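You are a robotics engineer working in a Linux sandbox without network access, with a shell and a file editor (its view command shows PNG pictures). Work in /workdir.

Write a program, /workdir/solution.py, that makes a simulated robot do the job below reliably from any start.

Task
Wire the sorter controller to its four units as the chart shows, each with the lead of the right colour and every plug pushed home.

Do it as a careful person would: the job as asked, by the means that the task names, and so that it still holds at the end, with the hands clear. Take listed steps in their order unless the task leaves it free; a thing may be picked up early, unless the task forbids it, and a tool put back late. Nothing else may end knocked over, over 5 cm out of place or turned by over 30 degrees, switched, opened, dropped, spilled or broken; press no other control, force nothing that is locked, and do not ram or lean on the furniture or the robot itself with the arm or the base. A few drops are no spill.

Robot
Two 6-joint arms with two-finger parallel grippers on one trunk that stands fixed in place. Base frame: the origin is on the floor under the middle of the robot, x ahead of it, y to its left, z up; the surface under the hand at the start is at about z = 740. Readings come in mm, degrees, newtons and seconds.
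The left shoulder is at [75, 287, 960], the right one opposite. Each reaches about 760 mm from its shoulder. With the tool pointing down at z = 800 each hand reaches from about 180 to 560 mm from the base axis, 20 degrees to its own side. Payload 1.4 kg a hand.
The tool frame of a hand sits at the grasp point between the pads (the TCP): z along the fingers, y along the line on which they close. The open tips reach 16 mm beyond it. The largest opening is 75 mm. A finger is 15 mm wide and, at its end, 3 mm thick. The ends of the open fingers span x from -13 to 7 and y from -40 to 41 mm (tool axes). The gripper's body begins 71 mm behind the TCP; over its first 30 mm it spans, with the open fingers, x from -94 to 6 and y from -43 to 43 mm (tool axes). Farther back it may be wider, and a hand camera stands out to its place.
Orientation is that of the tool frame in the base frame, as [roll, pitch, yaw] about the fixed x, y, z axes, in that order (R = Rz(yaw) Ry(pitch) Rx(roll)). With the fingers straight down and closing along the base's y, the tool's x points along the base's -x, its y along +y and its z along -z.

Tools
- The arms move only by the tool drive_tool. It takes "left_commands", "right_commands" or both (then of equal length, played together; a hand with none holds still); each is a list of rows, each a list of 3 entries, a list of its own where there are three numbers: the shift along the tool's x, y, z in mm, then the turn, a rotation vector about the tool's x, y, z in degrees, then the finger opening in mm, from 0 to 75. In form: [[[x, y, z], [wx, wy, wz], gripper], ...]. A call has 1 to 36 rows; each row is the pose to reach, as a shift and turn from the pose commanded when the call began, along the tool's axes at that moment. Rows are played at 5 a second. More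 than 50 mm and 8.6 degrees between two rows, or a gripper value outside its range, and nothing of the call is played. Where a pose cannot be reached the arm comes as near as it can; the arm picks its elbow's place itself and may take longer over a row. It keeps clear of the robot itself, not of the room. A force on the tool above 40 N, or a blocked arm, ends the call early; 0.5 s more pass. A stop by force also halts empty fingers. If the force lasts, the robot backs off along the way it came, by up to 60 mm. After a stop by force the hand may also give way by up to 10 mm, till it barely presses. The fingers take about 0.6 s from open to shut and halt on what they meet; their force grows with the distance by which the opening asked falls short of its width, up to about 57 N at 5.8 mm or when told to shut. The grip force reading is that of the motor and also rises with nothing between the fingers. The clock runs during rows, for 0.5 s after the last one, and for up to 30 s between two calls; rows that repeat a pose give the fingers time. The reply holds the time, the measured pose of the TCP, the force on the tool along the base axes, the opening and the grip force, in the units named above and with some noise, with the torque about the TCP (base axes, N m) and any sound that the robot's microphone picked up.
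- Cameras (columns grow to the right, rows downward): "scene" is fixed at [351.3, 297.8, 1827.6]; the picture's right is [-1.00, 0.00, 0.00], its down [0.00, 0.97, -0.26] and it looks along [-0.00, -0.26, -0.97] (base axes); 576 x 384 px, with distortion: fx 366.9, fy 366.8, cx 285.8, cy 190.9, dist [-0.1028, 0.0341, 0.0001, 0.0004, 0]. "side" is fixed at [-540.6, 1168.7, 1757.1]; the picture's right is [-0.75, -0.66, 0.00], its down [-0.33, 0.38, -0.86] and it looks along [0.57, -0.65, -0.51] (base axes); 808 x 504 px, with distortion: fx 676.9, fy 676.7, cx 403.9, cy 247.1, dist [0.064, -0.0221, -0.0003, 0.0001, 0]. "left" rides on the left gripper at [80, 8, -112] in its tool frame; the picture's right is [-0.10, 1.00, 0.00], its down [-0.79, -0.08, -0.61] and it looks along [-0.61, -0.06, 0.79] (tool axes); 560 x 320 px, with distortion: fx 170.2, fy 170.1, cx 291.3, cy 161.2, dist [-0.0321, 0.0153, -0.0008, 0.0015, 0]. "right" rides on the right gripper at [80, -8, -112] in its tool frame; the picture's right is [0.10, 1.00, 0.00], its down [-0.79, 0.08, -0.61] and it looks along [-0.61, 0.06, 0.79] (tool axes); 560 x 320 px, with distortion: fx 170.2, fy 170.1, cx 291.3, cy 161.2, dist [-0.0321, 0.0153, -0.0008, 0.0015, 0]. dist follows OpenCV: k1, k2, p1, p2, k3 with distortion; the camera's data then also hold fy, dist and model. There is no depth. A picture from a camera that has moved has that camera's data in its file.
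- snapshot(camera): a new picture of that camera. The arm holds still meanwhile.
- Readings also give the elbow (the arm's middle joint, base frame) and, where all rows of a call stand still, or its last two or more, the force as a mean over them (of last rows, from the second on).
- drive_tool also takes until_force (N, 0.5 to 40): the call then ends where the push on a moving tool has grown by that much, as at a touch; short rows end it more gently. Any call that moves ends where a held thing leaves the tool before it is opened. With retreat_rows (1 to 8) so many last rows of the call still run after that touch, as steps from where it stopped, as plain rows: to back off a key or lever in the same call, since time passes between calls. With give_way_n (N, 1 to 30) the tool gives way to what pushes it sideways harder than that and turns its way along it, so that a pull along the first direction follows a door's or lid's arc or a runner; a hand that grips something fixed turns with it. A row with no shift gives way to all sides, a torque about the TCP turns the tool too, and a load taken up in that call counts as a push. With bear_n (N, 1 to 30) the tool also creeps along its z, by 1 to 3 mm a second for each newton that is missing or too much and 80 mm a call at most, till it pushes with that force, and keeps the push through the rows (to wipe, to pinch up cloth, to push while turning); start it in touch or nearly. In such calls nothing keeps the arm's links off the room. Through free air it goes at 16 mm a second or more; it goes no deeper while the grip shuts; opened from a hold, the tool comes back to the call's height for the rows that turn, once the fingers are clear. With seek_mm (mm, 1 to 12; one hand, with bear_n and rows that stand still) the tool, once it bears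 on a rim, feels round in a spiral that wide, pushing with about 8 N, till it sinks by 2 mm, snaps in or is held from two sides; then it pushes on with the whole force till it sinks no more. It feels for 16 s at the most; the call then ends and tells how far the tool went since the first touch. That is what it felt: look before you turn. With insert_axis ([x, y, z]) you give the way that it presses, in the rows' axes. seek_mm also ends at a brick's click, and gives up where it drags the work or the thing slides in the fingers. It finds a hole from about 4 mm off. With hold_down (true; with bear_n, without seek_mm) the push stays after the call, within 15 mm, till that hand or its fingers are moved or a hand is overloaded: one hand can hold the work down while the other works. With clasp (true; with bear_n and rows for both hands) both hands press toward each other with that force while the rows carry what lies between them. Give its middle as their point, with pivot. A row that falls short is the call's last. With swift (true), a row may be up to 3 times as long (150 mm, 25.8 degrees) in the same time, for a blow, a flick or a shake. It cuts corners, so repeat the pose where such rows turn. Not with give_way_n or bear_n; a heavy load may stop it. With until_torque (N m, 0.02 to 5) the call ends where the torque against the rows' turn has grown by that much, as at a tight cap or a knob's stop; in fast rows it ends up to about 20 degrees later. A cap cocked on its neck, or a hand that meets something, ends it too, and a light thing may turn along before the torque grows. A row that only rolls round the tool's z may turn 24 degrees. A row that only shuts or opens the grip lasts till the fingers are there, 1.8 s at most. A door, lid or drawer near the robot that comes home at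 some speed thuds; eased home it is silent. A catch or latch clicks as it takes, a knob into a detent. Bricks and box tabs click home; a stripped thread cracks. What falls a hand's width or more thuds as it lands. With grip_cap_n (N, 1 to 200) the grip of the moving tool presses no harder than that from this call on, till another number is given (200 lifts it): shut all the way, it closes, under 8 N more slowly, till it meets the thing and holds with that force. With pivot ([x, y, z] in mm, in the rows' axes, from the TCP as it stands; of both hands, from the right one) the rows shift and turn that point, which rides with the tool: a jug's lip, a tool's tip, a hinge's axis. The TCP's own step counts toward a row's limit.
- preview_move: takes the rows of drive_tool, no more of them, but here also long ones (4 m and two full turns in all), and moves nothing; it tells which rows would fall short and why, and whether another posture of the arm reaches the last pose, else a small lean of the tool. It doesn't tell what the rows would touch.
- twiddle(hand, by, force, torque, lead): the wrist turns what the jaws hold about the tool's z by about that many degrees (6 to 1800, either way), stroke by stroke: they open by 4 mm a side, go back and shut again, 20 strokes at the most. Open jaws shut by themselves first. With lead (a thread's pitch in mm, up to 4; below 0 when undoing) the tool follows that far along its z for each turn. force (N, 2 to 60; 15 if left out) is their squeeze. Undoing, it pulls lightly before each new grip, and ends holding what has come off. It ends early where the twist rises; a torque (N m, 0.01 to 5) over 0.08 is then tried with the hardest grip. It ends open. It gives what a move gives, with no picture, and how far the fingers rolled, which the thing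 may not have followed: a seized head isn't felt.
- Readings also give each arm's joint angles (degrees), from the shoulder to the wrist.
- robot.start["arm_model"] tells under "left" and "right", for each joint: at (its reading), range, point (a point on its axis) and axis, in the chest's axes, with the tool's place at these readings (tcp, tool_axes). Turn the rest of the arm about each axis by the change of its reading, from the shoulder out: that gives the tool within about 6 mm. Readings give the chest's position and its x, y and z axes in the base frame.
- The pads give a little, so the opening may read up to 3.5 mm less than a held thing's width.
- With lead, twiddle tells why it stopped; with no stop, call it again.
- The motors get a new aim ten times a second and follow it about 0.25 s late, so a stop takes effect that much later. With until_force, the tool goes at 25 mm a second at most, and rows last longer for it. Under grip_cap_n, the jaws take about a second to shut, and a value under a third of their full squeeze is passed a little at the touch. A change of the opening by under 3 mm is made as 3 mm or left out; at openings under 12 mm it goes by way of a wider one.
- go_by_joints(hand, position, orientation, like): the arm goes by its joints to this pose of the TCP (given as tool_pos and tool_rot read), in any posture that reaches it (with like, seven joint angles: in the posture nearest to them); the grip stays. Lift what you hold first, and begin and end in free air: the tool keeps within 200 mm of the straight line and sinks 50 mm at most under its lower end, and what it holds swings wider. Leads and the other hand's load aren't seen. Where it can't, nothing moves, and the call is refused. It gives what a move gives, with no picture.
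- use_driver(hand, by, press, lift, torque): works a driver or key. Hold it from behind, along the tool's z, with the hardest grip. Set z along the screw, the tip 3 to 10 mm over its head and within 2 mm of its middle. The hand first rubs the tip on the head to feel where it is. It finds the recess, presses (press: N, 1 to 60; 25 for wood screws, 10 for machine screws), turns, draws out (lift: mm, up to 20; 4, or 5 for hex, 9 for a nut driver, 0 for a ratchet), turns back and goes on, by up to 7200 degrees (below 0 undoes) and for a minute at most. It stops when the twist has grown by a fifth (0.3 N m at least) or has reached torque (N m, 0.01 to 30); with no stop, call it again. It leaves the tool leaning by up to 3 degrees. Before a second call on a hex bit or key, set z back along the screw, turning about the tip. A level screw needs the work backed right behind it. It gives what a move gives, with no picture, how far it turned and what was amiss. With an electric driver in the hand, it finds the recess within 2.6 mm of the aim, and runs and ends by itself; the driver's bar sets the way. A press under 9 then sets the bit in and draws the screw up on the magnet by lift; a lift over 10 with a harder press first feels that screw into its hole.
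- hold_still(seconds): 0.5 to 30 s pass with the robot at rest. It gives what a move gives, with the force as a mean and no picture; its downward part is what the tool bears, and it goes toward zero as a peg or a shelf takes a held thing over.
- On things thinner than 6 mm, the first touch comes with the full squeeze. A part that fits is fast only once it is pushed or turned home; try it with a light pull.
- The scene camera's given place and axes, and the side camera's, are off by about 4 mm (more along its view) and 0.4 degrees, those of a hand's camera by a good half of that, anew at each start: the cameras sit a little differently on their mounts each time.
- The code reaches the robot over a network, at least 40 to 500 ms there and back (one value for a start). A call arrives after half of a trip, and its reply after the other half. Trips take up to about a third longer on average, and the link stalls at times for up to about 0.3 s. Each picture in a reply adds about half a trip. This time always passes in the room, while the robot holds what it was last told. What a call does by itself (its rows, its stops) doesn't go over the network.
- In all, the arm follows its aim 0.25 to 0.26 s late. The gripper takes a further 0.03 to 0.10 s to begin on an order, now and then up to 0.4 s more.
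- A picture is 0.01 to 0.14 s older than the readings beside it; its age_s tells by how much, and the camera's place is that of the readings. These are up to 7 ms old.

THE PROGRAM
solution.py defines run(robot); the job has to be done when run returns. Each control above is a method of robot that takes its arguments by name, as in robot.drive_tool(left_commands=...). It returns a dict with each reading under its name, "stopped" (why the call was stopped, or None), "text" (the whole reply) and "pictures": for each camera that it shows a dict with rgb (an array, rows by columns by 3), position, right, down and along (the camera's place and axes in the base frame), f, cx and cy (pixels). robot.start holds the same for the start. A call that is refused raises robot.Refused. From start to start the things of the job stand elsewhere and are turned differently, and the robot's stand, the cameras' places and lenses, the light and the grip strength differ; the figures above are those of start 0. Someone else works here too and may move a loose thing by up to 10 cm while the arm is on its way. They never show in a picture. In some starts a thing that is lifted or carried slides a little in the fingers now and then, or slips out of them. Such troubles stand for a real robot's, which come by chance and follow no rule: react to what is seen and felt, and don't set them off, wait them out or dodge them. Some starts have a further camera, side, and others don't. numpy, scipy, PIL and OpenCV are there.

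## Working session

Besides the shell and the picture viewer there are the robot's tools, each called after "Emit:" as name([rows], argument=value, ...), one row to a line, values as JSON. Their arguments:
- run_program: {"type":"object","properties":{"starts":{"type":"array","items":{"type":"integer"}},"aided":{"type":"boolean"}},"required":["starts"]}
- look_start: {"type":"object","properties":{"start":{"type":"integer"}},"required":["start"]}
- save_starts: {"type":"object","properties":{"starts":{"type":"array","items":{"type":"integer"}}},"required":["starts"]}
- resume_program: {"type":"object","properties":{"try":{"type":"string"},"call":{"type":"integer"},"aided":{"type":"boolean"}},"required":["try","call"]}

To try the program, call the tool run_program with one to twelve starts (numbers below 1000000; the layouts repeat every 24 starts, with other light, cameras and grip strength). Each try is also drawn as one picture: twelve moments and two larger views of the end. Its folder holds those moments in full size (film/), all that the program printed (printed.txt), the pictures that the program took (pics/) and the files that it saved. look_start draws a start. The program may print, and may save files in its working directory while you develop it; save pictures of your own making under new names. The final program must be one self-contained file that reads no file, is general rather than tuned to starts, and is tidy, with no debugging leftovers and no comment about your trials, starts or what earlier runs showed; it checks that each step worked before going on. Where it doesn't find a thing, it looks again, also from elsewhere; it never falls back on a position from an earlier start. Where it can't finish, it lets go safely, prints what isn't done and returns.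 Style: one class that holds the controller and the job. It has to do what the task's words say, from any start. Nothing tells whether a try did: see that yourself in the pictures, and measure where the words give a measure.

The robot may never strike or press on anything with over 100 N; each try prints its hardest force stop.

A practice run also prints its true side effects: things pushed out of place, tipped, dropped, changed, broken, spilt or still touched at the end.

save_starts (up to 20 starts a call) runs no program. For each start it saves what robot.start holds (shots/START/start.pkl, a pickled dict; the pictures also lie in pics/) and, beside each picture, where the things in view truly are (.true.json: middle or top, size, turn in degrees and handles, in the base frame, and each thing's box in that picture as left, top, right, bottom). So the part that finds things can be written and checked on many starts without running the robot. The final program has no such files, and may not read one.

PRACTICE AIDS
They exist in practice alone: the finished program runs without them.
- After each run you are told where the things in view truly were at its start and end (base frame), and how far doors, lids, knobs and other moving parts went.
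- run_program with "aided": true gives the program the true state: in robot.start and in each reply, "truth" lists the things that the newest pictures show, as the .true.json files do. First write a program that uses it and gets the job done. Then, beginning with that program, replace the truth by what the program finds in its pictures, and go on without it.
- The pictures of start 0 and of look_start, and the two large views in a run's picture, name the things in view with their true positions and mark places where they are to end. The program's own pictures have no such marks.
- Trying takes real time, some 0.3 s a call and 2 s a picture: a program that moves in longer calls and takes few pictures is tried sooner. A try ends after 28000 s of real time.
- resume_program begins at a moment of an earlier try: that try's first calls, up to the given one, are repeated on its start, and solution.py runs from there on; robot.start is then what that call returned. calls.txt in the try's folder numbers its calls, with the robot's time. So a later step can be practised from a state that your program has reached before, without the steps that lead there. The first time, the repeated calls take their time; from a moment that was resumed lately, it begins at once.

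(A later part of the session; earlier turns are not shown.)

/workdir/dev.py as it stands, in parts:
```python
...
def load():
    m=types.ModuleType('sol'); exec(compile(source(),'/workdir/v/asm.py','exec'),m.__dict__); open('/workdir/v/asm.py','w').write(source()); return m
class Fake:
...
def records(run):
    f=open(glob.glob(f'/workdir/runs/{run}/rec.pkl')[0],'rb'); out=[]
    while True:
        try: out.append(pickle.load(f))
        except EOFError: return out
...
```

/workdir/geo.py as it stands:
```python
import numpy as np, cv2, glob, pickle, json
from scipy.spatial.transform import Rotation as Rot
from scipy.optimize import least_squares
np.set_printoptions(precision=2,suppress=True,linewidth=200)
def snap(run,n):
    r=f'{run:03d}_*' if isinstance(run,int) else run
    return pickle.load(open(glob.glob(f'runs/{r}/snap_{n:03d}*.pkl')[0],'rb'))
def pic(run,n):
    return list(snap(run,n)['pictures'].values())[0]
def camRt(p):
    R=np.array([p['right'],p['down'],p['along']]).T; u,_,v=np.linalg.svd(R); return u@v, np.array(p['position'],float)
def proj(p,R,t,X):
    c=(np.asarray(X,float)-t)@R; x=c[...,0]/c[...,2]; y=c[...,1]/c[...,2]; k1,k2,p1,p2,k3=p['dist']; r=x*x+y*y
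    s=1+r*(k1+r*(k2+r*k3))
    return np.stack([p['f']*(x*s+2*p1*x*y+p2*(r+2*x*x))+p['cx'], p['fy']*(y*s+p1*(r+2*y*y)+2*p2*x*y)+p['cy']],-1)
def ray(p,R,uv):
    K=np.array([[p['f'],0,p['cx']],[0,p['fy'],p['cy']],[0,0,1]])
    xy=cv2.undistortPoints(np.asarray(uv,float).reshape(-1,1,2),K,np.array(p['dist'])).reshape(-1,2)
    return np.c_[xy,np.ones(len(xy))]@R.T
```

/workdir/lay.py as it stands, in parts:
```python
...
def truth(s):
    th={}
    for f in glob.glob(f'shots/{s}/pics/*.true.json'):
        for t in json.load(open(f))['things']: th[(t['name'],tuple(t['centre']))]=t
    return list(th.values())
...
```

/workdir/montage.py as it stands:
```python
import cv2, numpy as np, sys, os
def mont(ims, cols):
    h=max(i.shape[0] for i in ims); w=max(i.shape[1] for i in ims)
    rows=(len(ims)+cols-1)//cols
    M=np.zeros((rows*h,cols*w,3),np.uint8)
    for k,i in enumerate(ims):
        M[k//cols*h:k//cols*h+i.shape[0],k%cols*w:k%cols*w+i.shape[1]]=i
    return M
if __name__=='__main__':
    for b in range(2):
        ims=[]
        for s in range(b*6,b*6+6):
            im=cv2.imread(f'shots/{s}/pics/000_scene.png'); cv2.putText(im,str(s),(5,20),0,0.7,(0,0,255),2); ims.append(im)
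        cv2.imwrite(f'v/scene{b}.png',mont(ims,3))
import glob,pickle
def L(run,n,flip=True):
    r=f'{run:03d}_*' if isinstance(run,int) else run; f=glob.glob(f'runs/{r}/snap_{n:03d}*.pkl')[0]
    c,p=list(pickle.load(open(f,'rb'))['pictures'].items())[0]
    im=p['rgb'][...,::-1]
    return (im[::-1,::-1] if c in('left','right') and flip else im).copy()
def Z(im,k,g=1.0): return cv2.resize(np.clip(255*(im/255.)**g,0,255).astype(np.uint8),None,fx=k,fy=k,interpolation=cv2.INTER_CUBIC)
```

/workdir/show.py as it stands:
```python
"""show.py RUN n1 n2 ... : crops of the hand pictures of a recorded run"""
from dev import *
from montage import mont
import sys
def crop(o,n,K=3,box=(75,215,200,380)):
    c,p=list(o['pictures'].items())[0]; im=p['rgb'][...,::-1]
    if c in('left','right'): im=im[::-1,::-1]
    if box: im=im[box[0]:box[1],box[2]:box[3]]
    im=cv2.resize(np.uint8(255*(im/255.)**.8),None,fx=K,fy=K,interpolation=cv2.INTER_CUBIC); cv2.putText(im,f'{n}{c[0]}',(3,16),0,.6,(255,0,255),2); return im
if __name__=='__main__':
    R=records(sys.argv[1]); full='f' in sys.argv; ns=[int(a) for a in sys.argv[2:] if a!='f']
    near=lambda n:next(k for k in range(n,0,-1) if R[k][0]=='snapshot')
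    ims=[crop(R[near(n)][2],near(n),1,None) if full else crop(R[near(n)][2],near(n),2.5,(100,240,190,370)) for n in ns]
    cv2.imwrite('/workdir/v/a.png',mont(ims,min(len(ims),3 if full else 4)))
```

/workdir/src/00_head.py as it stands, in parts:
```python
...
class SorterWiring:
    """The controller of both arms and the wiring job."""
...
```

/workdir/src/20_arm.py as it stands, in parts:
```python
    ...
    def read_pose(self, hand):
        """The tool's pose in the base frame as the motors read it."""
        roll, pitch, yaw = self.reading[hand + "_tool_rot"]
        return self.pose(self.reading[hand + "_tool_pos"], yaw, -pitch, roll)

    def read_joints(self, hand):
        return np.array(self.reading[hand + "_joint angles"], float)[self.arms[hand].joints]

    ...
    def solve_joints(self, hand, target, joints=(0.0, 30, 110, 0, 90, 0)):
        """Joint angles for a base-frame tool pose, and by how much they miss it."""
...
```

View /workdir/start0/pics/000_scene.png

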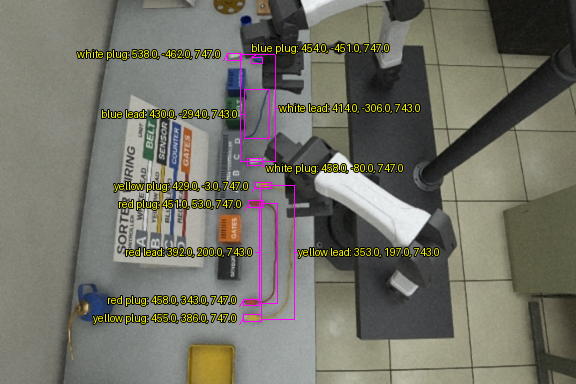

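View /workdir/v/lay0.png

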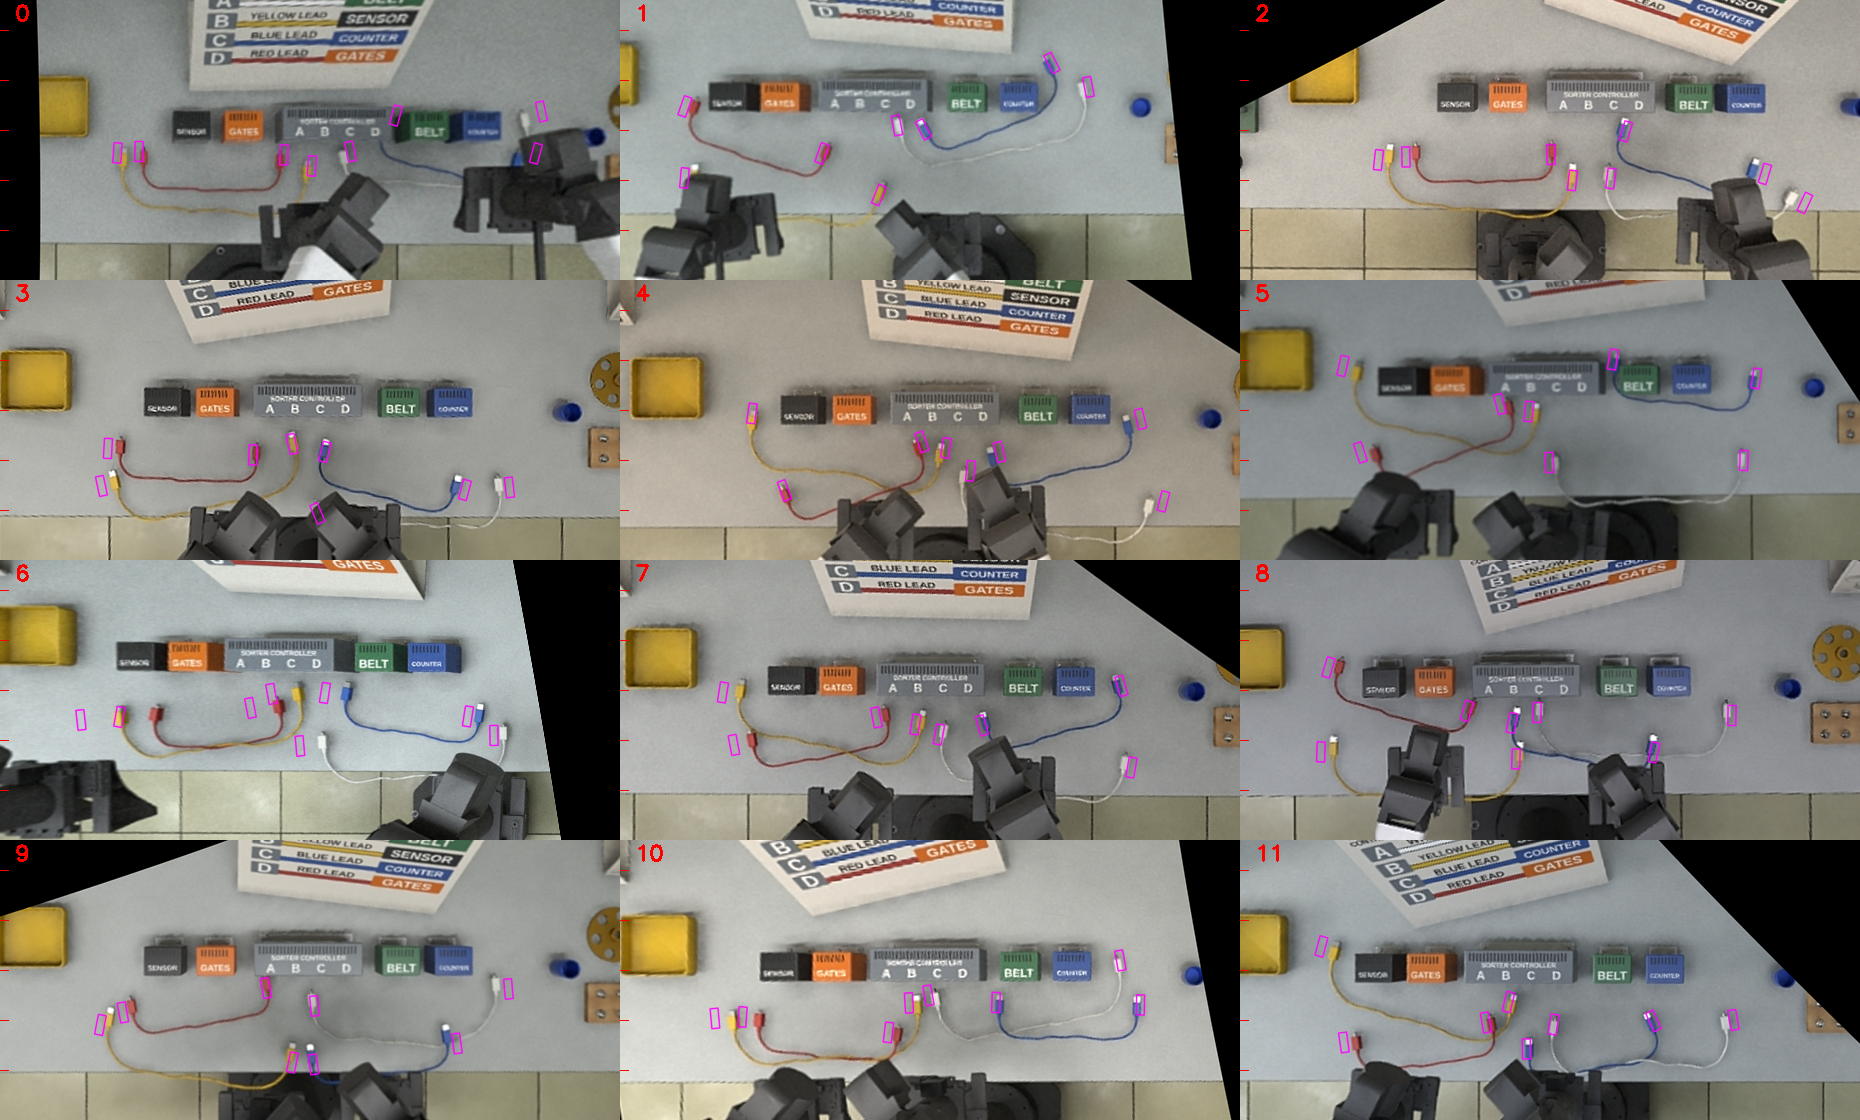

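View /workdir/v/lay1.png

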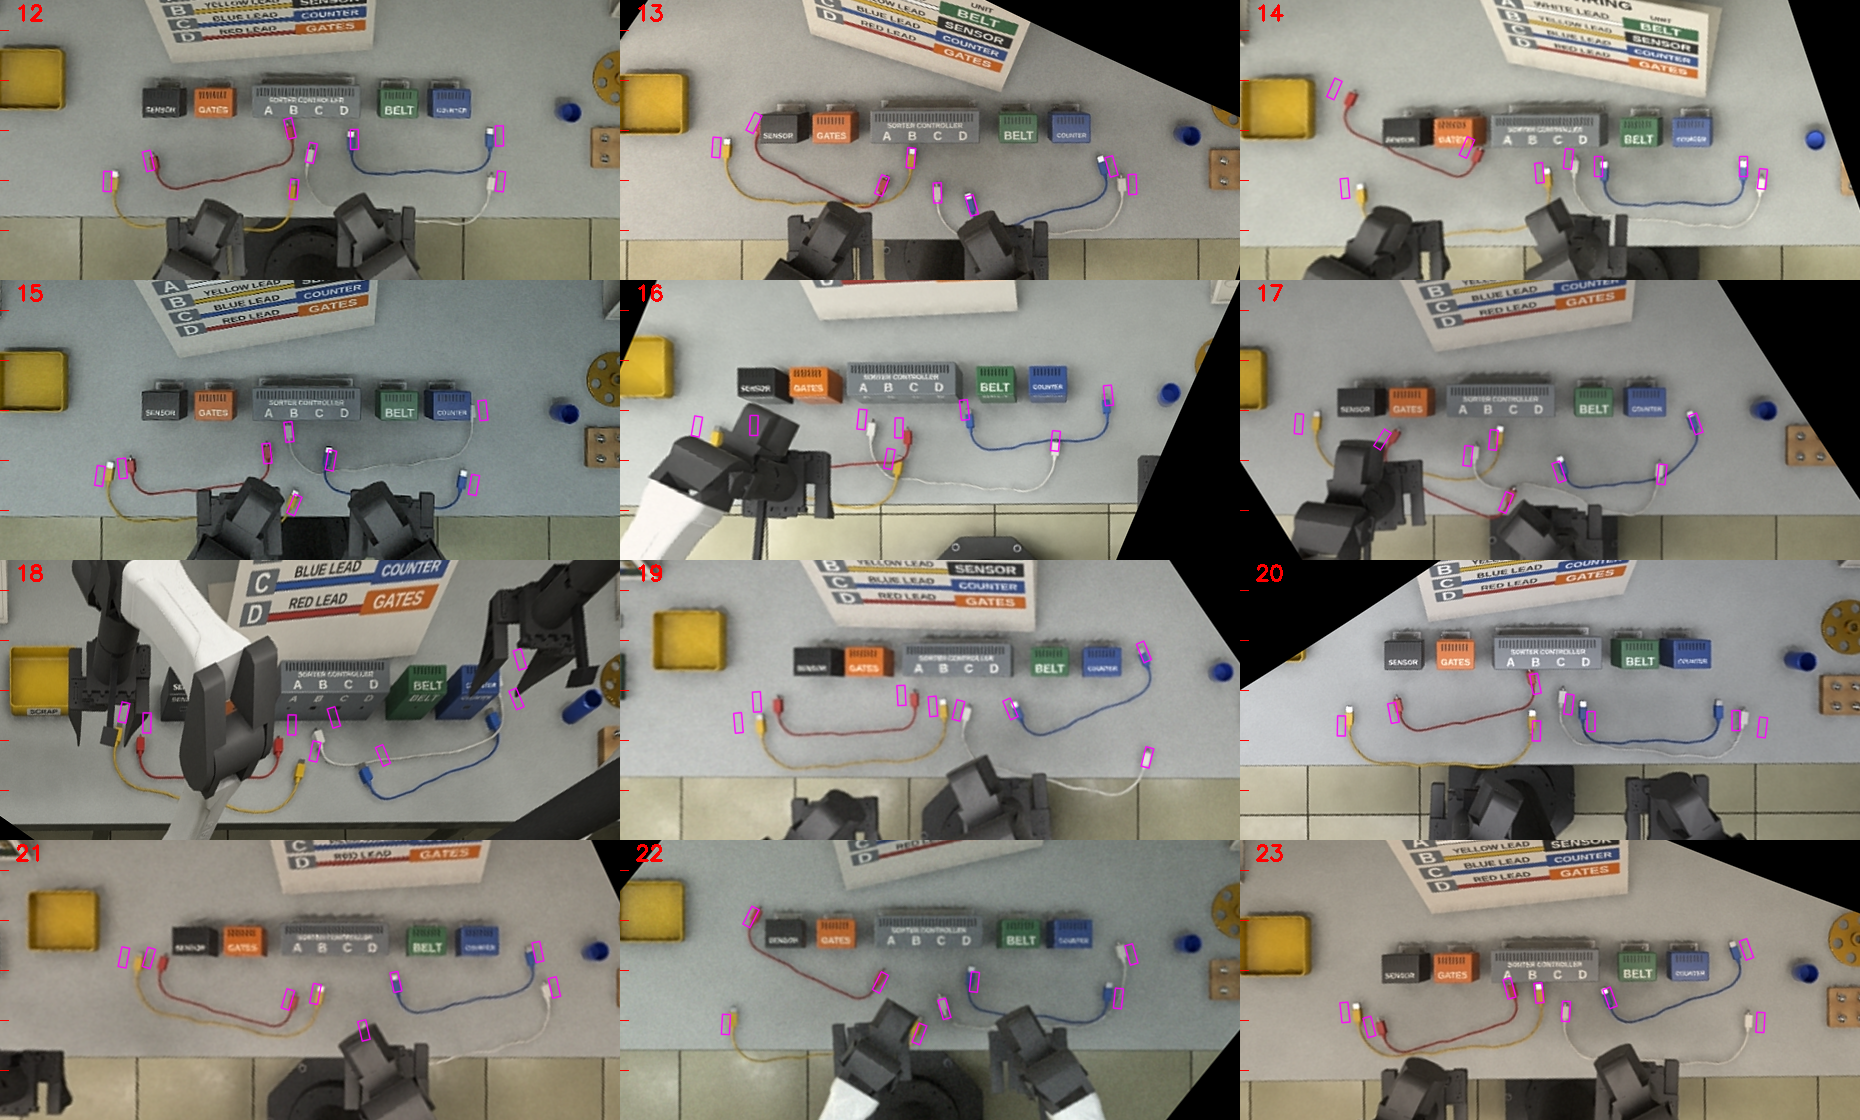

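```bash
cd /workdir && python3 - <<'E'
import lay, numpy as np, json
for s in (0,5):
    for t in lay.truth(s): print(s, {k:v for k,v in t.items() if k not in('box',)})
import pickle
st=pickle.load(open('shots/0/start.pkl','rb')); print(st.keys()); print(st['arm_model']['left'])
E
```

```text
0 {'name': 'yellow lead', 'centre': [353.0, 197.0, 743.0], 'corners': [[401.0, -2.0, 747.0], [426.0, 388.0, 747.0], [369.0, 367.0, 742.0], [350.0, 23.0, 742.0]], 'top_z': 747.0}
0 {'name': 'yellow plug', 'centre': [455.0, 386.0, 747.0], 'size': [16.0, 14.0, 41.0], 'yaw': -94.0, 'tilt': 90, 'foot_top_z': [740.0, 754.0]}
0 {'name': 'yellow plug', 'centre': [429.0, -3.0, 747.0], 'size': [16.0, 14.0, 41.0], 'yaw': -94.0, 'tilt': 90, 'foot_top_z': [740.0, 754.0]}
0 {'name': 'red lead', 'centre': [392.0, 200.0, 743.0], 'corners': [[395.0, 65.0, 744.0], [424.0, 54.0, 747.0], [431.0, 344.0, 747.0], [398.0, 330.0, 743.0]], 'top_z': 747.0}
0 {'name': 'red plug', 'centre': [458.0, 343.0, 747.0], 'size': [16.0, 14.0, 38.0], 'yaw': -91.0, 'tilt': 90, 'foot_top_z': [740.0, 754.0]}
0 {'name': 'red plug', 'centre': [451.0, 53.0, 747.0], 'size': [16.0, 14.0, 38.0], 'yaw': -91.0, 'tilt': 90, 'foot_top_z': [740.0, 754.0]}
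0 {'name': 'white lead', 'centre': [414.0, -306.0, 743.0], 'corners': [[414.0, -446.0, 742.0], [511.0, -467.0, 747.0], [431.0, -86.0, 747.0], [415.0, -97.0, 745.0]], 'top_z': 747.0}
0 {'name': 'white plug', 'centre': [458.0, -80.0, 747.0], 'size': [16.0, 14.0, 38.0], 'yaw': -78.0, 'tilt': 90, 'foot_top_z': [740.0, 754.0]}
0 {'name': 'white plug', 'centre': [538.0, -462.0, 747.0], 'size': [16.0, 14.0, 38.0], 'yaw': -78.0, 'tilt': 90, 'foot_top_z': [740.0, 754.0]}
0 {'name': 'blue lead', 'centre': [430.0, -294.0, 743.0], 'corners': [[427.0, -443.0, 747.0], [502.0, -163.0, 747.0], [467.0, -168.0, 743.0], [401.0, -426.0, 744.0]], 'top_z': 747.0}
0 {'name': 'blue plug', 'centre': [530.0, -171.0, 747.0], 'size': [16.0, 14.0, 41.0], 'yaw': -105.0, 'tilt': 90, 'foot_top_z': [740.0, 754.0]}
0 {'name': 'blue plug', 'centre': [454.0, -451.0, 747.0], 'size': [16.0, 14.0, 41.0], 'yaw': -105.0, 'tilt': 90, 'foot_top_z': [740.0, 754.0]}
5 {'name': 'yellow lead', 'centre': [457.0, 245.0, 743.0], 'corners': [[470.0, 47.0, 747.0], [561.0, 421.0, 747.0], [505.0, 413.0, 742.0], [418.0, 79.0, 742.0]], 'top_z': 747.0}
5 {'name': 'yellow plug', 'centre': [589.0, 415.0, 747.0], 'size': [16.0, 14.0, 41.0], 'yaw': -103.0, 'tilt': 90, 'foot_top_z': [740.0, 754.0]}
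5 {'name': 'yellow plug', 'centre': [498.0, 43.0, 747.0], 'size': [16.0, 14.0, 41.0], 'yaw': -97.0, 'tilt': 90, 'foot_top_z': [740.0, 754.0]}
5 {'name': 'red lead', 'centre': [408.0, 224.0, 744.0], 'corners': [[461.0, 95.0, 745.0], [487.0, 94.0, 747.0], [391.0, 372.0, 747.0], [364.0, 348.0, 743.0]], 'top_z': 747.0}
5 {'name': 'red plug', 'centre': [416.0, 380.0, 747.0], 'size': [16.0, 14.0, 38.0], 'yaw': -72.0, 'tilt': 90, 'foot_top_z': [740.0, 754.0]}
5 {'name': 'red plug', 'centre': [513.0, 101.0, 747.0], 'size': [16.0, 14.0, 38.0], 'yaw': -76.0, 'tilt': 90, 'foot_top_z': [740.0, 754.0]}
5 {'name': 'white lead', 'centre': [314.0, -193.0, 727.0], 'corners': [[316.0, -362.0, 742.0], [373.0, -386.0, 748.0], [369.0, 1.0, 748.0], [318.0, -22.0, 742.0]], 'top_z': 748.0}
5 {'name': 'white plug', 'centre': [396.0, 2.0, 748.0], 'size': [16.0, 14.0, 38.0], 'yaw': -87.0, 'tilt': 89, 'foot_top_z': [740.0, 755.0]}
5 {'name': 'white plug', 'centre': [400.0, -387.0, 747.0], 'size': [16.0, 14.0, 38.0], 'yaw': -92.0, 'tilt': 89, 'foot_top_z': [740.0, 755.0]}
5 {'name': 'blue lead', 'centre': [519.0, -259.0, 743.0], 'corners': [[535.0, -408.0, 747.0], [574.0, -121.0, 747.0], [544.0, -127.0, 744.0], [508.0, -393.0, 744.0]], 'top_z': 747.0}
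5 {'name': 'blue plug', 'centre': [602.0, -125.0, 747.0], 'size': [16.0, 14.0, 41.0], 'yaw': -99.0, 'tilt': 90, 'foot_top_z': [740.0, 754.0]}
5 {'name': 'blue plug', 'centre': [564.0, -412.0, 747.0], 'size': [16.0, 14.0, 41.0], 'yaw': -98.0, 'tilt': 90, 'foot_top_z': [740.0, 754.0]}
dict_keys(['stopped', 'text', 't', 'left_tool_pos', 'left_tool_rot', 'left_wrist_force', 'left_wrist_torque', 'left_width', 'left_grasp_force', 'left_joint angles', 'left_elbow', 'right_tool_pos', 'right_tool_rot', 'right_wrist_force', 'right_wrist_torque', 'right_width', 'right_grasp_force', 'right_joint angles', 'right_elbow', 'chest position', 'chest axes', 'pictures', 'arm_model'])
{'at': [41.74, 12.09, 0.0, 88.97, 78.76, 89.85, 41.58], 'range': [[-148.0, 173.0], [-88.0, 118.0], [0.0, 0.0], [2.0, 175.0], [-88.0, 88.0], [2.0, 178.0], [-118.0, 118.0]], 'point': [[60.0, 300.0, -40.9], [74.9, 286.7, 0.0], [74.9, 286.7, 0.0], [116.2, 249.9, 258.1], [304.2, 82.1, 270.0], [333.9, 55.7, 196.1], [304.4, 81.8, 160.7]], 'axis': [[0.0, 0.0, -1.0], [0.6657, 0.7462, 0.0], [0.0, 0.0, 0.0], [0.6657, 0.7462, 0.0], [0.6657, 0.7462, 0.0], [0.7462, -0.6657, 0.0031], [-0.0005, 0.0041, 1.0]], 'slides': [False, False, False, False, False, False, False], 'tcp': [260.5, 81.4, 29.7], 'tool_axes': [[-1.0, 0.0027, -0.0005], [0.0027, 1.0, -0.0041], [0.0005, -0.0041, -1.0]]}
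```

```bash
cd /workdir && cat > t_book.py <<'E'
from dev import *
import sys
from scipy.spatial.transform import Rotation as Ro
m=load(); R=records(sys.argv[1]); J=m.SorterWiring(Fake(R[0][2])); h='left'
A=J.read_pose(h); B=A.copy()
for n,(name,kw,o) in enumerate(R):
    if n==0 or isinstance(o,str): continue
    before=J.read_pose(h)
    if 't' in o: J.reading=o
    if name=='drive_tool' and h+'_commands' in kw:
        s,w,g=kw[h+'_commands'][-1]
        S=np.eye(4); S[:3,3]=s; S[:3,:3]=Ro.from_rotvec(w,degrees=True).as_matrix()
        A=A@S
        B=B.copy(); B[:3,3]+=before[:3,:3]@s; B[:3,:3]=Ro.from_rotvec(before[:3,:3]@w,degrees=True).as_matrix()@B[:3,:3]
        M=J.read_pose(h)
        if o['stopped']: A=M.copy(); B=M.copy(); print(n,'STOP')
        j=J.solve_joints(h,M,J.read_joints(h))[0]
        if len(kw[h+'_commands'])==13 and n%3==0 or n<20: print(n,len(kw[h+'_commands']),J.solve_joints(h,A,j)[0]-j,J.solve_joints(h,B,j)[0]-j, A[:3,3]-M[:3,3], B[:3,3]-M[:3,3])
E
python3 t_book.py 011_start2; python3 - <<'E'
import sys; sys.path.insert(0,'/workdir')
from dev import *
R=records('011_start2'); print(R[136][2].keys()); print(R[136][2]['text']); print(R[-1][2].get('t'))
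E
head -5 runs/011_start2/calls.txt; tail -2 runs/011_start2/calls.txt; ls -l --time-style=full-iso runs/011_start2 runs/010_start7
```

```text
2 13 [ 0.19  0.52  0.05 -0.06  0.33  0.36] [ 0.19  0.52  0.05 -0.06  0.33  0.36] [-0.76 -0.12 -2.93] [-0.76 -0.12 -2.93]
5 2 [ 0.16  0.41 -0.67  0.6   0.33  0.33] [ 0.16  0.41 -0.66  0.6   0.33  0.33] [ 0.92 -0.68  0.58] [ 0.91 -0.68  0.59]
7 8 [-0.24  0.72  0.14 -0.53 -0.23 -0.36] [-0.18  0.91 -0.06 -0.48 -0.23 -0.23] [-1.01  1.23 -3.9 ] [-0.27  0.66 -4.14]
9 6 [-0.18  0.52 -0.57 -0.26 -0.41 -0.34] [-0.08  0.68 -0.81 -0.17 -0.34 -0.22] [ 3.62  0.   -0.12] [ 4.48 -0.56 -0.28]
11 4 [ 0.27  0.49 -0.7  -0.06  0.53  0.63] [ 0.36  0.64 -0.92  0.03  0.6   0.74] [ 3.79 -1.01  0.07] [ 4.59 -1.5  -0.13]
13 3 [ 0.25  0.41 -0.15 -0.35  0.37  0.24] [ 0.33  0.56 -0.37 -0.26  0.44  0.35] [ 0.99 -0.81 -1.13] [ 1.79 -1.3  -1.33]
15 5 [ 0.2  -0.42  0.12  0.36  0.36  0.24] [ 0.26 -0.24 -0.1   0.41  0.42  0.33] [-1.03 -0.31  1.27] [-0.16 -0.68  1.09]
16 16 [ 0.24  0.65 -0.48  0.06  0.27  0.44] [ 0.3   0.68 -0.63  0.23  0.31  0.55] [ 0.31 -1.95 -2.53] [ 0.39 -2.52 -2.24]
18 6 [-0.27  0.81 -0.96  0.63 -0.55 -0.15] [-0.2   0.84 -1.14  0.82 -0.5  -0.04] [ 1.72 -0.05 -2.97] [ 1.81 -0.73 -2.66]
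33 13 [-0.03 -0.07 -0.13 -0.28 -0.09 -0.09] [ 0.03 -0.99  0.48  0.05 -0.03 -0.05] [ 1.8  -1.02  1.75] [-0.64  0.07  5.33]
42 13 [ 0.07 -0.23 -0.01 -0.05 -0.13  0.01] [ 0.09 -1.91  1.21  0.42 -0.09  0.06] [ 0.41 -1.38  2.03] [-4.03  1.11  8.15]
48 13 [ 0.04 -0.29 -0.42  0.31  0.07 -0.05] [ 0.04 -2.79  1.53  0.87  0.12 -0.07] [ 1.97 -1.32  4.08] [-4.7   2.79 12.82]
54 13 [ 0.07 -0.25 -0.25 -0.03  0.03 -0.05] [ 0.06 -3.58  2.45  0.59  0.06 -0.12] [ 1.89 -1.7   3.46] [-7.06  3.91 14.84]
63 13 [ 0.09 -0.17  0.05 -0.51  0.08 -0.02] [ 0.04 -4.2   3.25  0.29  0.06 -0.1 ] [ 1.53 -1.46  2.16] [-9.14  5.28 16.06]
69 13 [ 0.04 -0.22 -0.16  0.01  0.17  0.07] [-0.04 -4.92  3.51  1.    0.12 -0.03] [ 1.43 -0.77  2.75] [-10.89   7.26  18.95]
84 13 [ 0.09 -0.17 -0.24 -0.03  0.19  0.1 ] [-0.08 -6.28  4.41  1.38  0.1  -0.04] [ 1.74 -1.36  2.85] [-14.18   9.4   23.9 ]
90 13 [-0.   -0.09 -0.48  0.05  0.11 -0.02] [-0.22 -6.93  4.67  1.71 -0.01 -0.15] [ 2.88 -1.27  3.27] [-14.87  10.88  26.91]
105 13 [ 0.16 -0.1  -0.37 -0.01  0.36  0.08] [-0.06 -8.32  5.78  2.03  0.25 -0.06] [ 2.09 -1.75  3.08] [-19.27  12.99  31.45]
111 13 [-0.04 -0.35 -0.28 -0.22 -0.01 -0.1 ] [-0.3  -9.24  6.3   2.06 -0.14 -0.24] [ 3.22 -1.5   4.81] [-19.85  14.47  35.45]
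126 13 [ 0.02 -0.26 -0.05 -0.25  0.1   0.06] [ -0.31 -10.63   7.51   2.48  -0.06  -0.21] [ 1.74 -0.96  2.95] [-25.18  17.79  38.57]
139 STOP
159 13 [ 0.03  0.88 -1.59  3.78 -2.14  0.31] [-0.02  0.83 -1.53  3.82 -2.06  0.29] [-7.16 -4.64 -6.06] [-7.45 -3.96 -6.08]
168 13 [-0.32  0.85 -1.63  2.95 -2.54 -0.16] [-0.42  0.37 -1.31  3.08 -2.61 -0.18] [-3.77 -3.85 -3.92] [-4.85 -2.85 -2.2 ]
177 13 [-0.08  0.89 -1.71  3.19 -2.29 -0.06] [-0.25 -0.56 -0.85  3.74 -2.36 -0.11] [-4.5  -4.86 -4.14] [-7.94 -2.68  1.38]
186 13 [-0.19  0.82 -1.5   3.26 -2.43 -0.16] [-0.38 -1.54 -0.1   4.18 -2.49 -0.25] [-5.82 -3.92 -4.92] [-11.67  -0.84   4.02]
192 13 [-0.18  1.01 -1.52  2.93 -2.24  0.01] [-0.39 -2.27  0.42  4.23 -2.31 -0.11] [-4.92 -3.81 -5.57] [-13.18   0.17   6.81]
198 13 [-0.15  0.62 -1.64  3.09 -2.27  0.04] [-0.42 -3.56  0.85  4.72 -2.39 -0.14] [-3.68 -4.55 -2.46] [-14.06   0.4   13.34]
207 13 [-0.24  0.84 -1.24  2.92 -2.43 -0.18] [-0.52 -4.17  1.65  4.98 -2.53 -0.37] [-6.22 -3.38 -5.78] [-18.74   2.31  13.19]
213 13 [-0.17  0.76 -1.62  3.18 -2.39 -0.14] [-0.47 -5.16  1.77  5.65 -2.52 -0.37] [-4.61 -4.34 -3.77] [-19.58   2.12  18.63]
228 13 [-0.23  0.82 -1.61  3.04 -2.46 -0.25] [-0.62 -6.92  2.67  6.42 -2.62 -0.55] [-4.21 -4.11 -3.99] [-24.03   4.21  25.14]
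234 13 [-0.15  0.94 -1.65  3.39 -2.28 -0.09] [-0.57 -7.7   3.08  7.21 -2.45 -0.4 ] [-5.6  -3.94 -5.22] [-27.72   5.31  27.26]
240 13 [-0.13  0.46 -1.12  2.94 -2.28 -0.22] [-0.51 -9.02  4.05  7.19 -2.44 -0.51] [-6.24 -3.77 -3.58] [-30.61   6.32  32.17]
249 13 [-0.91 -0.88 -0.02  2.08 -3.14 -0.58] [ -1.33 -11.32   5.44   6.99  -3.31  -0.85] [-5.43  0.07  2.24] [-32.54  10.96  41.36]
255 13 [-1.03 -0.49 -0.6   2.45 -3.48 -0.77] [ -1.5  -11.88   5.31   7.86  -3.68  -1.08] [-4.11 -0.34  1.59] [-33.81  11.34  43.93]
261 13 [-0.95 -0.72 -0.23  2.2  -3.37 -0.96] [ -1.49 -13.12   6.12   8.17  -3.58  -1.32] [-5.09 -0.25  1.91] [-37.7   12.42  47.84]
270 13 [-0.96 -0.79 -0.17  2.06 -3.18 -0.75] [ -1.51 -14.12   6.62   8.52  -3.36  -1.15] [-4.59  0.12  2.41] [-39.7   13.74  51.5 ]
282 STOP
283 STOP
dict_keys(['stopped', 'text', 't', 'left_tool_pos', 'left_tool_rot', 'left_wrist_force', 'left_wrist_torque', 'left_width', 'left_grasp_force', 'left_joint angles', 'left_elbow', 'right_tool_pos', 'right_tool_rot', 'right_wrist_force', 'right_wrist_torque', 'right_width', 'right_grasp_force', 'right_joint angles', 'right_elbow', "left joints allow a turn about the tool's z of", 'chest position', 'chest axes', 'heard', 'pictures'])
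t: 288.9
left_tool_pos: [513.5, 84.3, 796.8]
left_tool_rot: [-178.8, 42.8, -177.4]
left_wrist_force: [-1.7, 1.0, -2.2]
left_wrist_torque: [-0.04, 0.08, -0.02]
left_width: 14.8
left_grasp_force: 50.9
left_joint angles: [30.1, 39.4, 0.0, 102.9, -0.8, 110.4, 25.0]
left_elbow: [222.1, 206.2, 1164.1]
right_tool_pos: [480.1, -0.9, 844.2]
right_tool_rot: [-173.1, 44.4, -102.8]
right_wrist_force: [0.4, -0.3, 1.0]
right_wrist_torque: [0.03, -0.02, -0.01]
right_width: 50.0
right_grasp_force: 0.1
right_joint angles: [30.1, 36.0, 0.0, 96.8, 8.8, 64.8, -35.3]
right_elbow: [212.0, -212.1, 1173.9]
left joints allow a turn about the tool's z of: [10.0, -90.0]
chest position: [-0.1, -0.0, 960.1]
chest axes: [[1.0, 0.0, 0.0], [0.0, 1.0, 0.0], [0.0, 0.0, 1.0]]
heard: snap
601.1
1 0.1 s snapshot
2 3.7 s drive_tool
3 5.9 s drive_tool
4 6.0 s snapshot
5 7.3 s drive_tool
290 598.3 s snapshot
291 601.1 s drive_tool
runs/010_start7:
total 4660
-rw-r--r-- 1 agent agent    3156 1970-01-01 00:00:00.000000000 +0000 calls.txt
drwxr-xr-x 2 agent agent    4096 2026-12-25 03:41:30.072946068 +0000 film
-rw-r--r-- 1 agent agent 1354047 1970-01-01 00:00:00.000000000 +0000 film.png
-rw-r--r-- 1 agent agent    1631 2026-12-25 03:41:06.072945056 +0000 log.txt
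drwxr-xr-x 2 agent agent    4096 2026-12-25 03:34:52.860196955 +0000 pics
-rw-r--r-- 1 agent agent       0 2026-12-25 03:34:52.826010291 +0000 printed.txt
-rw-r--r-- 1 agent agent 3351819 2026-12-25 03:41:10.512945243 +0000 rec.pkl
-rw-r--r-- 1 agent agent   41441 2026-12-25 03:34:52.324839772 +0000 solution.py

runs/011_start2:
total 28280
-rw-r--r-- 1 agent agent     6434 1970-01-01 00:00:00.000000000 +0000 calls.txt
drwxr-xr-x 2 agent agent     4096 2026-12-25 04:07:42.261012381 +0000 film
-rw-r--r-- 1 agent agent  1463309 1970-01-01 00:00:00.000000000 +0000 film.png
-rw-r--r-- 1 agent agent     8177 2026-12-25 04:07:07.489010914 +0000 log.txt
drwxr-xr-x 2 agent agent     4096 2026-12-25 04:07:12.441044821 +0000 pics
-rw-r--r-- 1 agent agent        0 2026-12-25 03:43:11.854406274 +0000 printed.txt
-rw-r--r-- 1 agent agent 27415813 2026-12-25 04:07:15.771932923 +0000 rec.pkl
-rw-r--r-- 1 agent agent    45061 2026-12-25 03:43:11.337450954 +0000 solution.py
```

```bash
cd /workdir && for d in runs/007_* runs/010_* runs/009* runs/006* runs/008*; do echo $d $(stat -c '%y' $d/solution.py | cut -c12-19) $(stat -c '%y' $d/printed.txt | cut -c12-19) $(stat -c '%y' $d/rec.pkl 2>/dev/null| cut -c12-19) $(stat -c '%y' $d/film.png | cut -c12-19) $(tail -1 $d/calls.txt); done; nproc; uptime; cat runs/011_start2/calls.txt | head -30 | tr '\n' ';'
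```

```text
runs/007_start0 03:08:22 03:08:23 03:08:57 00:00:00 15 24.8 s snapshot
runs/007_start1 03:07:51 03:07:52 03:08:21 00:00:00 15 20.9 s snapshot
runs/007_start10 03:08:57 03:08:58 03:09:28 00:00:00 15 24.0 s snapshot
runs/007_start11 03:08:26 03:08:27 03:08:55 00:00:00 15 22.2 s snapshot
runs/007_start2 03:07:52 03:07:52 03:08:21 00:00:00 15 20.9 s snapshot
runs/007_start3 03:07:49 03:07:49 03:08:26 00:00:00 15 27.3 s snapshot
runs/007_start4 03:08:58 03:08:58 03:09:31 00:00:00 15 24.9 s snapshot
runs/007_start5 03:07:51 03:07:52 03:08:27 00:00:00 15 25.8 s snapshot
runs/007_start6 03:08:26 03:08:27 03:08:55 00:00:00 15 21.6 s snapshot
runs/007_start7 03:08:25 03:08:25 03:08:57 00:00:00 15 25.2 s snapshot
runs/007_start8 03:08:54 03:08:54 03:09:23 00:00:00 15 20.5 s snapshot
runs/007_start9 03:08:56 03:08:57 03:09:31 00:00:00 15 25.8 s snapshot
runs/010_start2 03:34:53 03:34:53 03:40:52 00:00:00 144 400.6 s drive_tool
runs/010_start7 03:34:52 03:34:52 03:41:10 00:00:00 144 436.9 s drive_tool
runs/009_start2 03:23:54 03:23:54 03:29:03 00:00:00 81 160.2 s snapshot
runs/006_start10 02:53:32 02:55:15 00:00:00 88 96.8 s drive_tool
runs/006_start3 02:53:31 02:55:31 00:00:00 88 120.8 s drive_tool
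runs/008_start2 03:17:53 03:17:54 03:21:21 00:00:00 68 97.4 s snapshot
2
 04:10:52 up  1:38,  0 users,  load average: 0.01, 0.00, 0.00
1 0.1 s snapshot;2 3.7 s drive_tool;3 5.9 s drive_tool;4 6.0 s snapshot;5 7.3 s drive_tool;6 7.4 s snapshot;7 9.8 s drive_tool;8 9.9 s snapshot;9 12.0 s drive_tool;10 12.1 s snapshot;11 14.0 s drive_tool;12 14.1 s snapshot;13 15.8 s drive_tool;14 15.9 s snapshot;15 17.6 s drive_tool;16 21.4 s drive_tool;17 21.5 s snapshot;18 23.5 s drive_tool;19 23.6 s snapshot;20 27.9 s drive_tool;21 28.0 s snapshot;22 28.5 s snapshot;23 29.8 s drive_tool;24 33.2 s drive_tool;25 36.4 s drive_tool;26 36.5 s snapshot;27 38.9 s drive_tool;28 41.1 s drive_tool;29 41.2 s snapshot;30 41.8 s snapshot;
```

```bash
cd /workdir && python3 - <<'E'
import lay, numpy as np
rows={}
for s in range(24):
    T=lay.truth(s)
    print(s, sorted(set(t['name'] for t in T if 'plug' not in t['name'] and 'lead' not in t['name'])), end=' ')
    for c in ('yellow','red','white','blue'):
        print(c[0], *['(%d,%d,%d)'%(t['centre'][0],t['centre'][1],t['yaw']+90) for t in sorted(T,key=lambda t:-t['centre'][1]) if t['name']==c+' plug'],end=' ')
    print()
E
```

```text
0 [] y (455,386,-4) (429,-3,-4) r (458,343,-1) (451,53,-1) w (458,-80,12) (538,-462,12) b (530,-171,-15) (454,-451,-15) 
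1 [] y (405,492,-5) (371,103,-22) r (548,491,-19) (454,217,-19) w (510,67,11) (587,-316,11) b (502,14,27) (635,-243,27) 
2 [] y (441,344,-6) (400,-44,-6) r (447,289,1) (452,-1,1) w (404,-121,-7) (355,-509,-25) b (498,-151,-17) (413,-429,-17) 
3 [] y (349,418,12) (433,37,12) r (424,405,-3) (411,115,-2) w (294,-14,23) (346,-398,7) b (417,-29,-15) (341,-309,-15) 
4 [] y (494,357,-8) (425,-31,-8) r (340,292,20) (437,17,19) w (379,-80,-6) (318,-466,-14) b (417,-138,13) (483,-420,13) 
5 [] y (589,415,-13) (498,43,-7) r (416,380,18) (513,101,14) w (396,2,3) (400,-387,-2) b (602,-125,-9) (564,-412,-8) 
6 ['ball rest', 'bearing ball'] y (441,459,6) (493,78,10) r (447,382,-10) (465,120,11) w (389,21,5) (410,-367,1) b (495,-29,-9) (448,-315,-9) 
7 [] y (496,415,-9) (432,30,-9) r (391,393,11) (446,108,11) w (412,-17,-10) (346,-402,-10) b (430,-103,16) (509,-382,16) 
8 [] y (377,459,-2) (363,69,-2) r (546,444,-17) (459,167,-17) w (456,27,-1) (450,-363,-1) b (435,77,-12) (376,-207,-12) 
9 [] y (391,420,-11) (316,36,-12) r (416,375,10) (465,89,10) w (429,-8,5) (463,-396,5) b (312,-6,8) (354,-293,8) 
10 [] y (404,431,5) (435,43,3) r (407,376,-4) (376,84,-7) w (450,4,10) (520,-380,10) b (436,-131,-2) (431,-420,-1) 
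11 [] y (548,458,-15) (437,84,-13) r (356,413,8) (396,129,10) w (392,-6,-9) (401,-366,10) b (343,48,1) (399,-206,24) 
12 [] y (398,406,-2) (382,33,-5) r (439,324,13) (504,41,13) w (455,-2,-12) (398,-380,-7) b (482,-88,1) (489,-378,1) 
13 [] y (466,428,-4) (445,39,-5) r (515,353,-26) (390,97,-21) w (375,-14,2) (392,-404,2) b (350,-83,16) (428,-362,16) 
14 ['wiring chart'] y (384,411,5) (415,22,5) r (583,432,-24) (466,167,-24) w (443,-36,-6) (403,-424,-6) b (428,-96,0) (428,-386,0) 
15 ['wiring chart'] y (369,421,-8) (311,32,-23) r (384,376,6) (414,87,6) w (457,43,6) (500,-345,6) b (400,-41,-10) (351,-327,-10) 
16 ['bearing ball', 'sorting cup'] y (468,467,-10) (403,82,-10) r (470,353,-1) (465,63,-1) w (482,137,-6) (439,-250,-6) b (501,-68,6) (530,-356,6) 
17 [] y (473,503,-4) (441,114,-5) r (442,336,-32) (316,89,-22) w (409,165,-6) (372,-223,-6) b (377,-17,19) (473,-291,19) 
18 ['hand wheel', 'scrap tray', 'wiring chart'] y (456,373,-12) (378,-9,-12) r (435,327,-1) (431,37,-1) w (446,-47,17) (562,-419,17) b (370,-145,23) (483,-412,23) 
19 [] y (435,384,5) (468,-5,5) r (477,347,3) (490,58,3) w (460,-56,-14) (366,-434,-14) b (463,-160,23) (577,-427,23) 
20 [] y (429,418,-1) (419,28,-1) r (455,314,11) (513,30,11) w (472,-37,-7) (426,-424,-7) b (438,-81,0) (440,-371,0) 
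21 ['hand wheel', 'scrap tray'] y (526,373,-11) (453,-10,-11) r (525,323,-17) (442,45,-17) w (380,-107,13) (466,-488,13) b (477,-171,12) (537,-455,12) 
22 [] y (392,409,-3) (373,22,-21) r (607,359,-27) (476,100,-27) w (423,-28,16) (532,-402,16) b (477,-88,-6) (444,-376,-6) 
23 [] y (416,411,6) (455,23,6) r (387,362,15) (464,82,15) w (418,-31,-3) (396,-420,-3) b (445,-119,20) (542,-392,20) 
```

View /workdir/runs/011_start2/film.png

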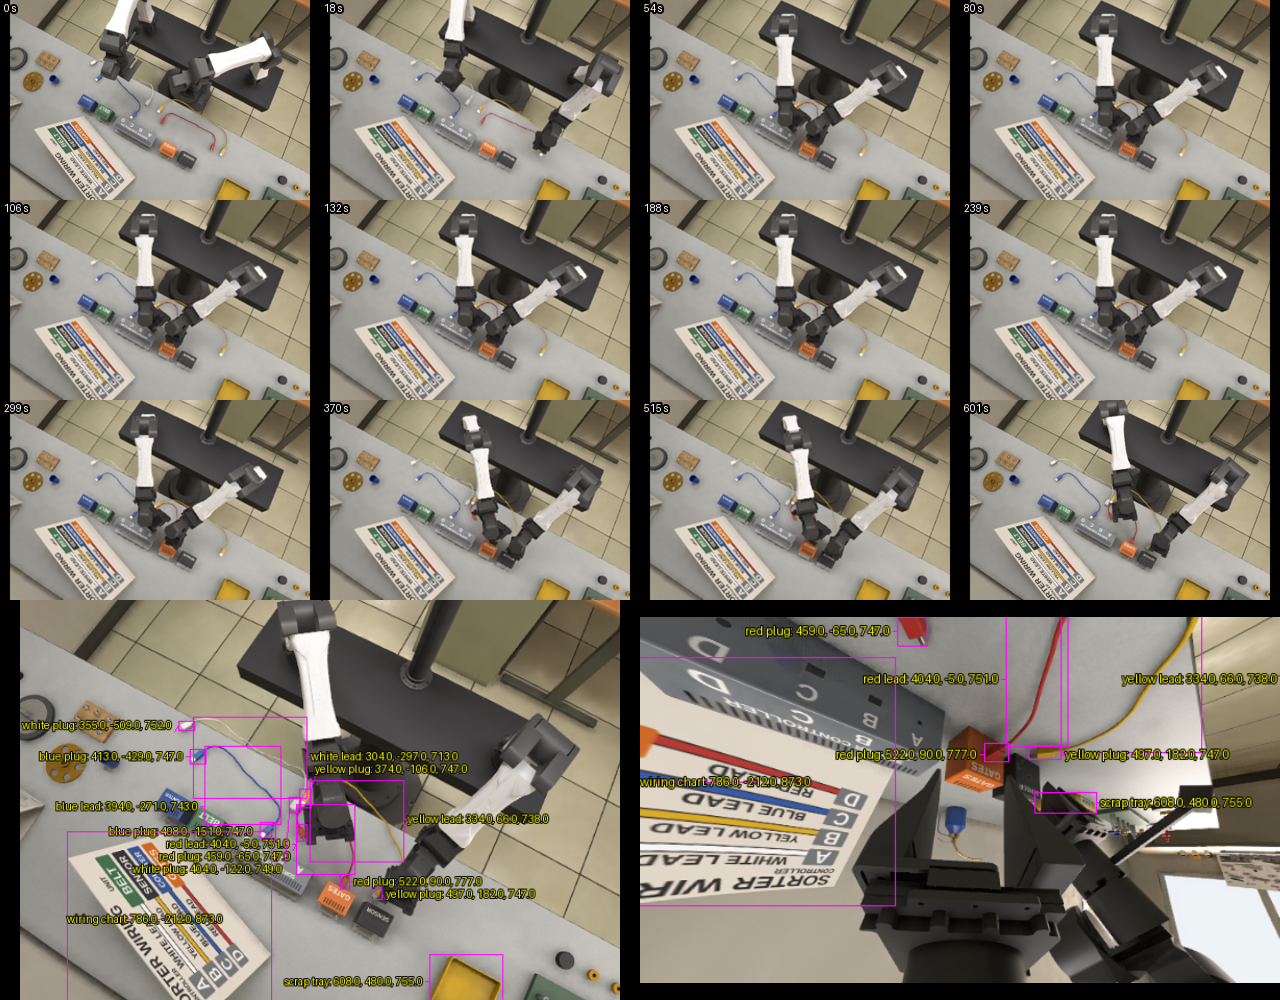

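```bash
cd /workdir && ls runs/011_start2/film; python3 - <<'E'
from dev import *
from montage import mont
from show import crop
R=records('011_start2')
ns=[n for n,(a,k,o) in enumerate(R) if a=='snapshot' and k['camera']=='right']; print(ns)
def c(n):
    im=R[n][2]['pictures']['right']['rgb'][::-1,::-1,::-1][70:220,200:400]
    im=cv2.resize(np.uint8(255*(im/255.)**.8),None,fx=2.4,fy=2.4,interpolation=cv2.INTER_CUBIC); cv2.putText(im,str(n),(3,16),0,.6,(255,0,255),2); return im
cv2.imwrite('v/a.png',mont([c(n) for n in ns[2:10]],4))
E
```

```text
00_0s.png
01_18s.png
02_54s.png
03_80s.png
04_106s.png
05_132s.png
06_188s.png
07_239s.png
08_299s.png
09_370s.png
10_515s.png
11_601s.png
[4, 21, 26, 29, 127, 130, 134, 137, 140, 146, 164, 170, 173, 271, 274, 278, 281, 284, 290]
```

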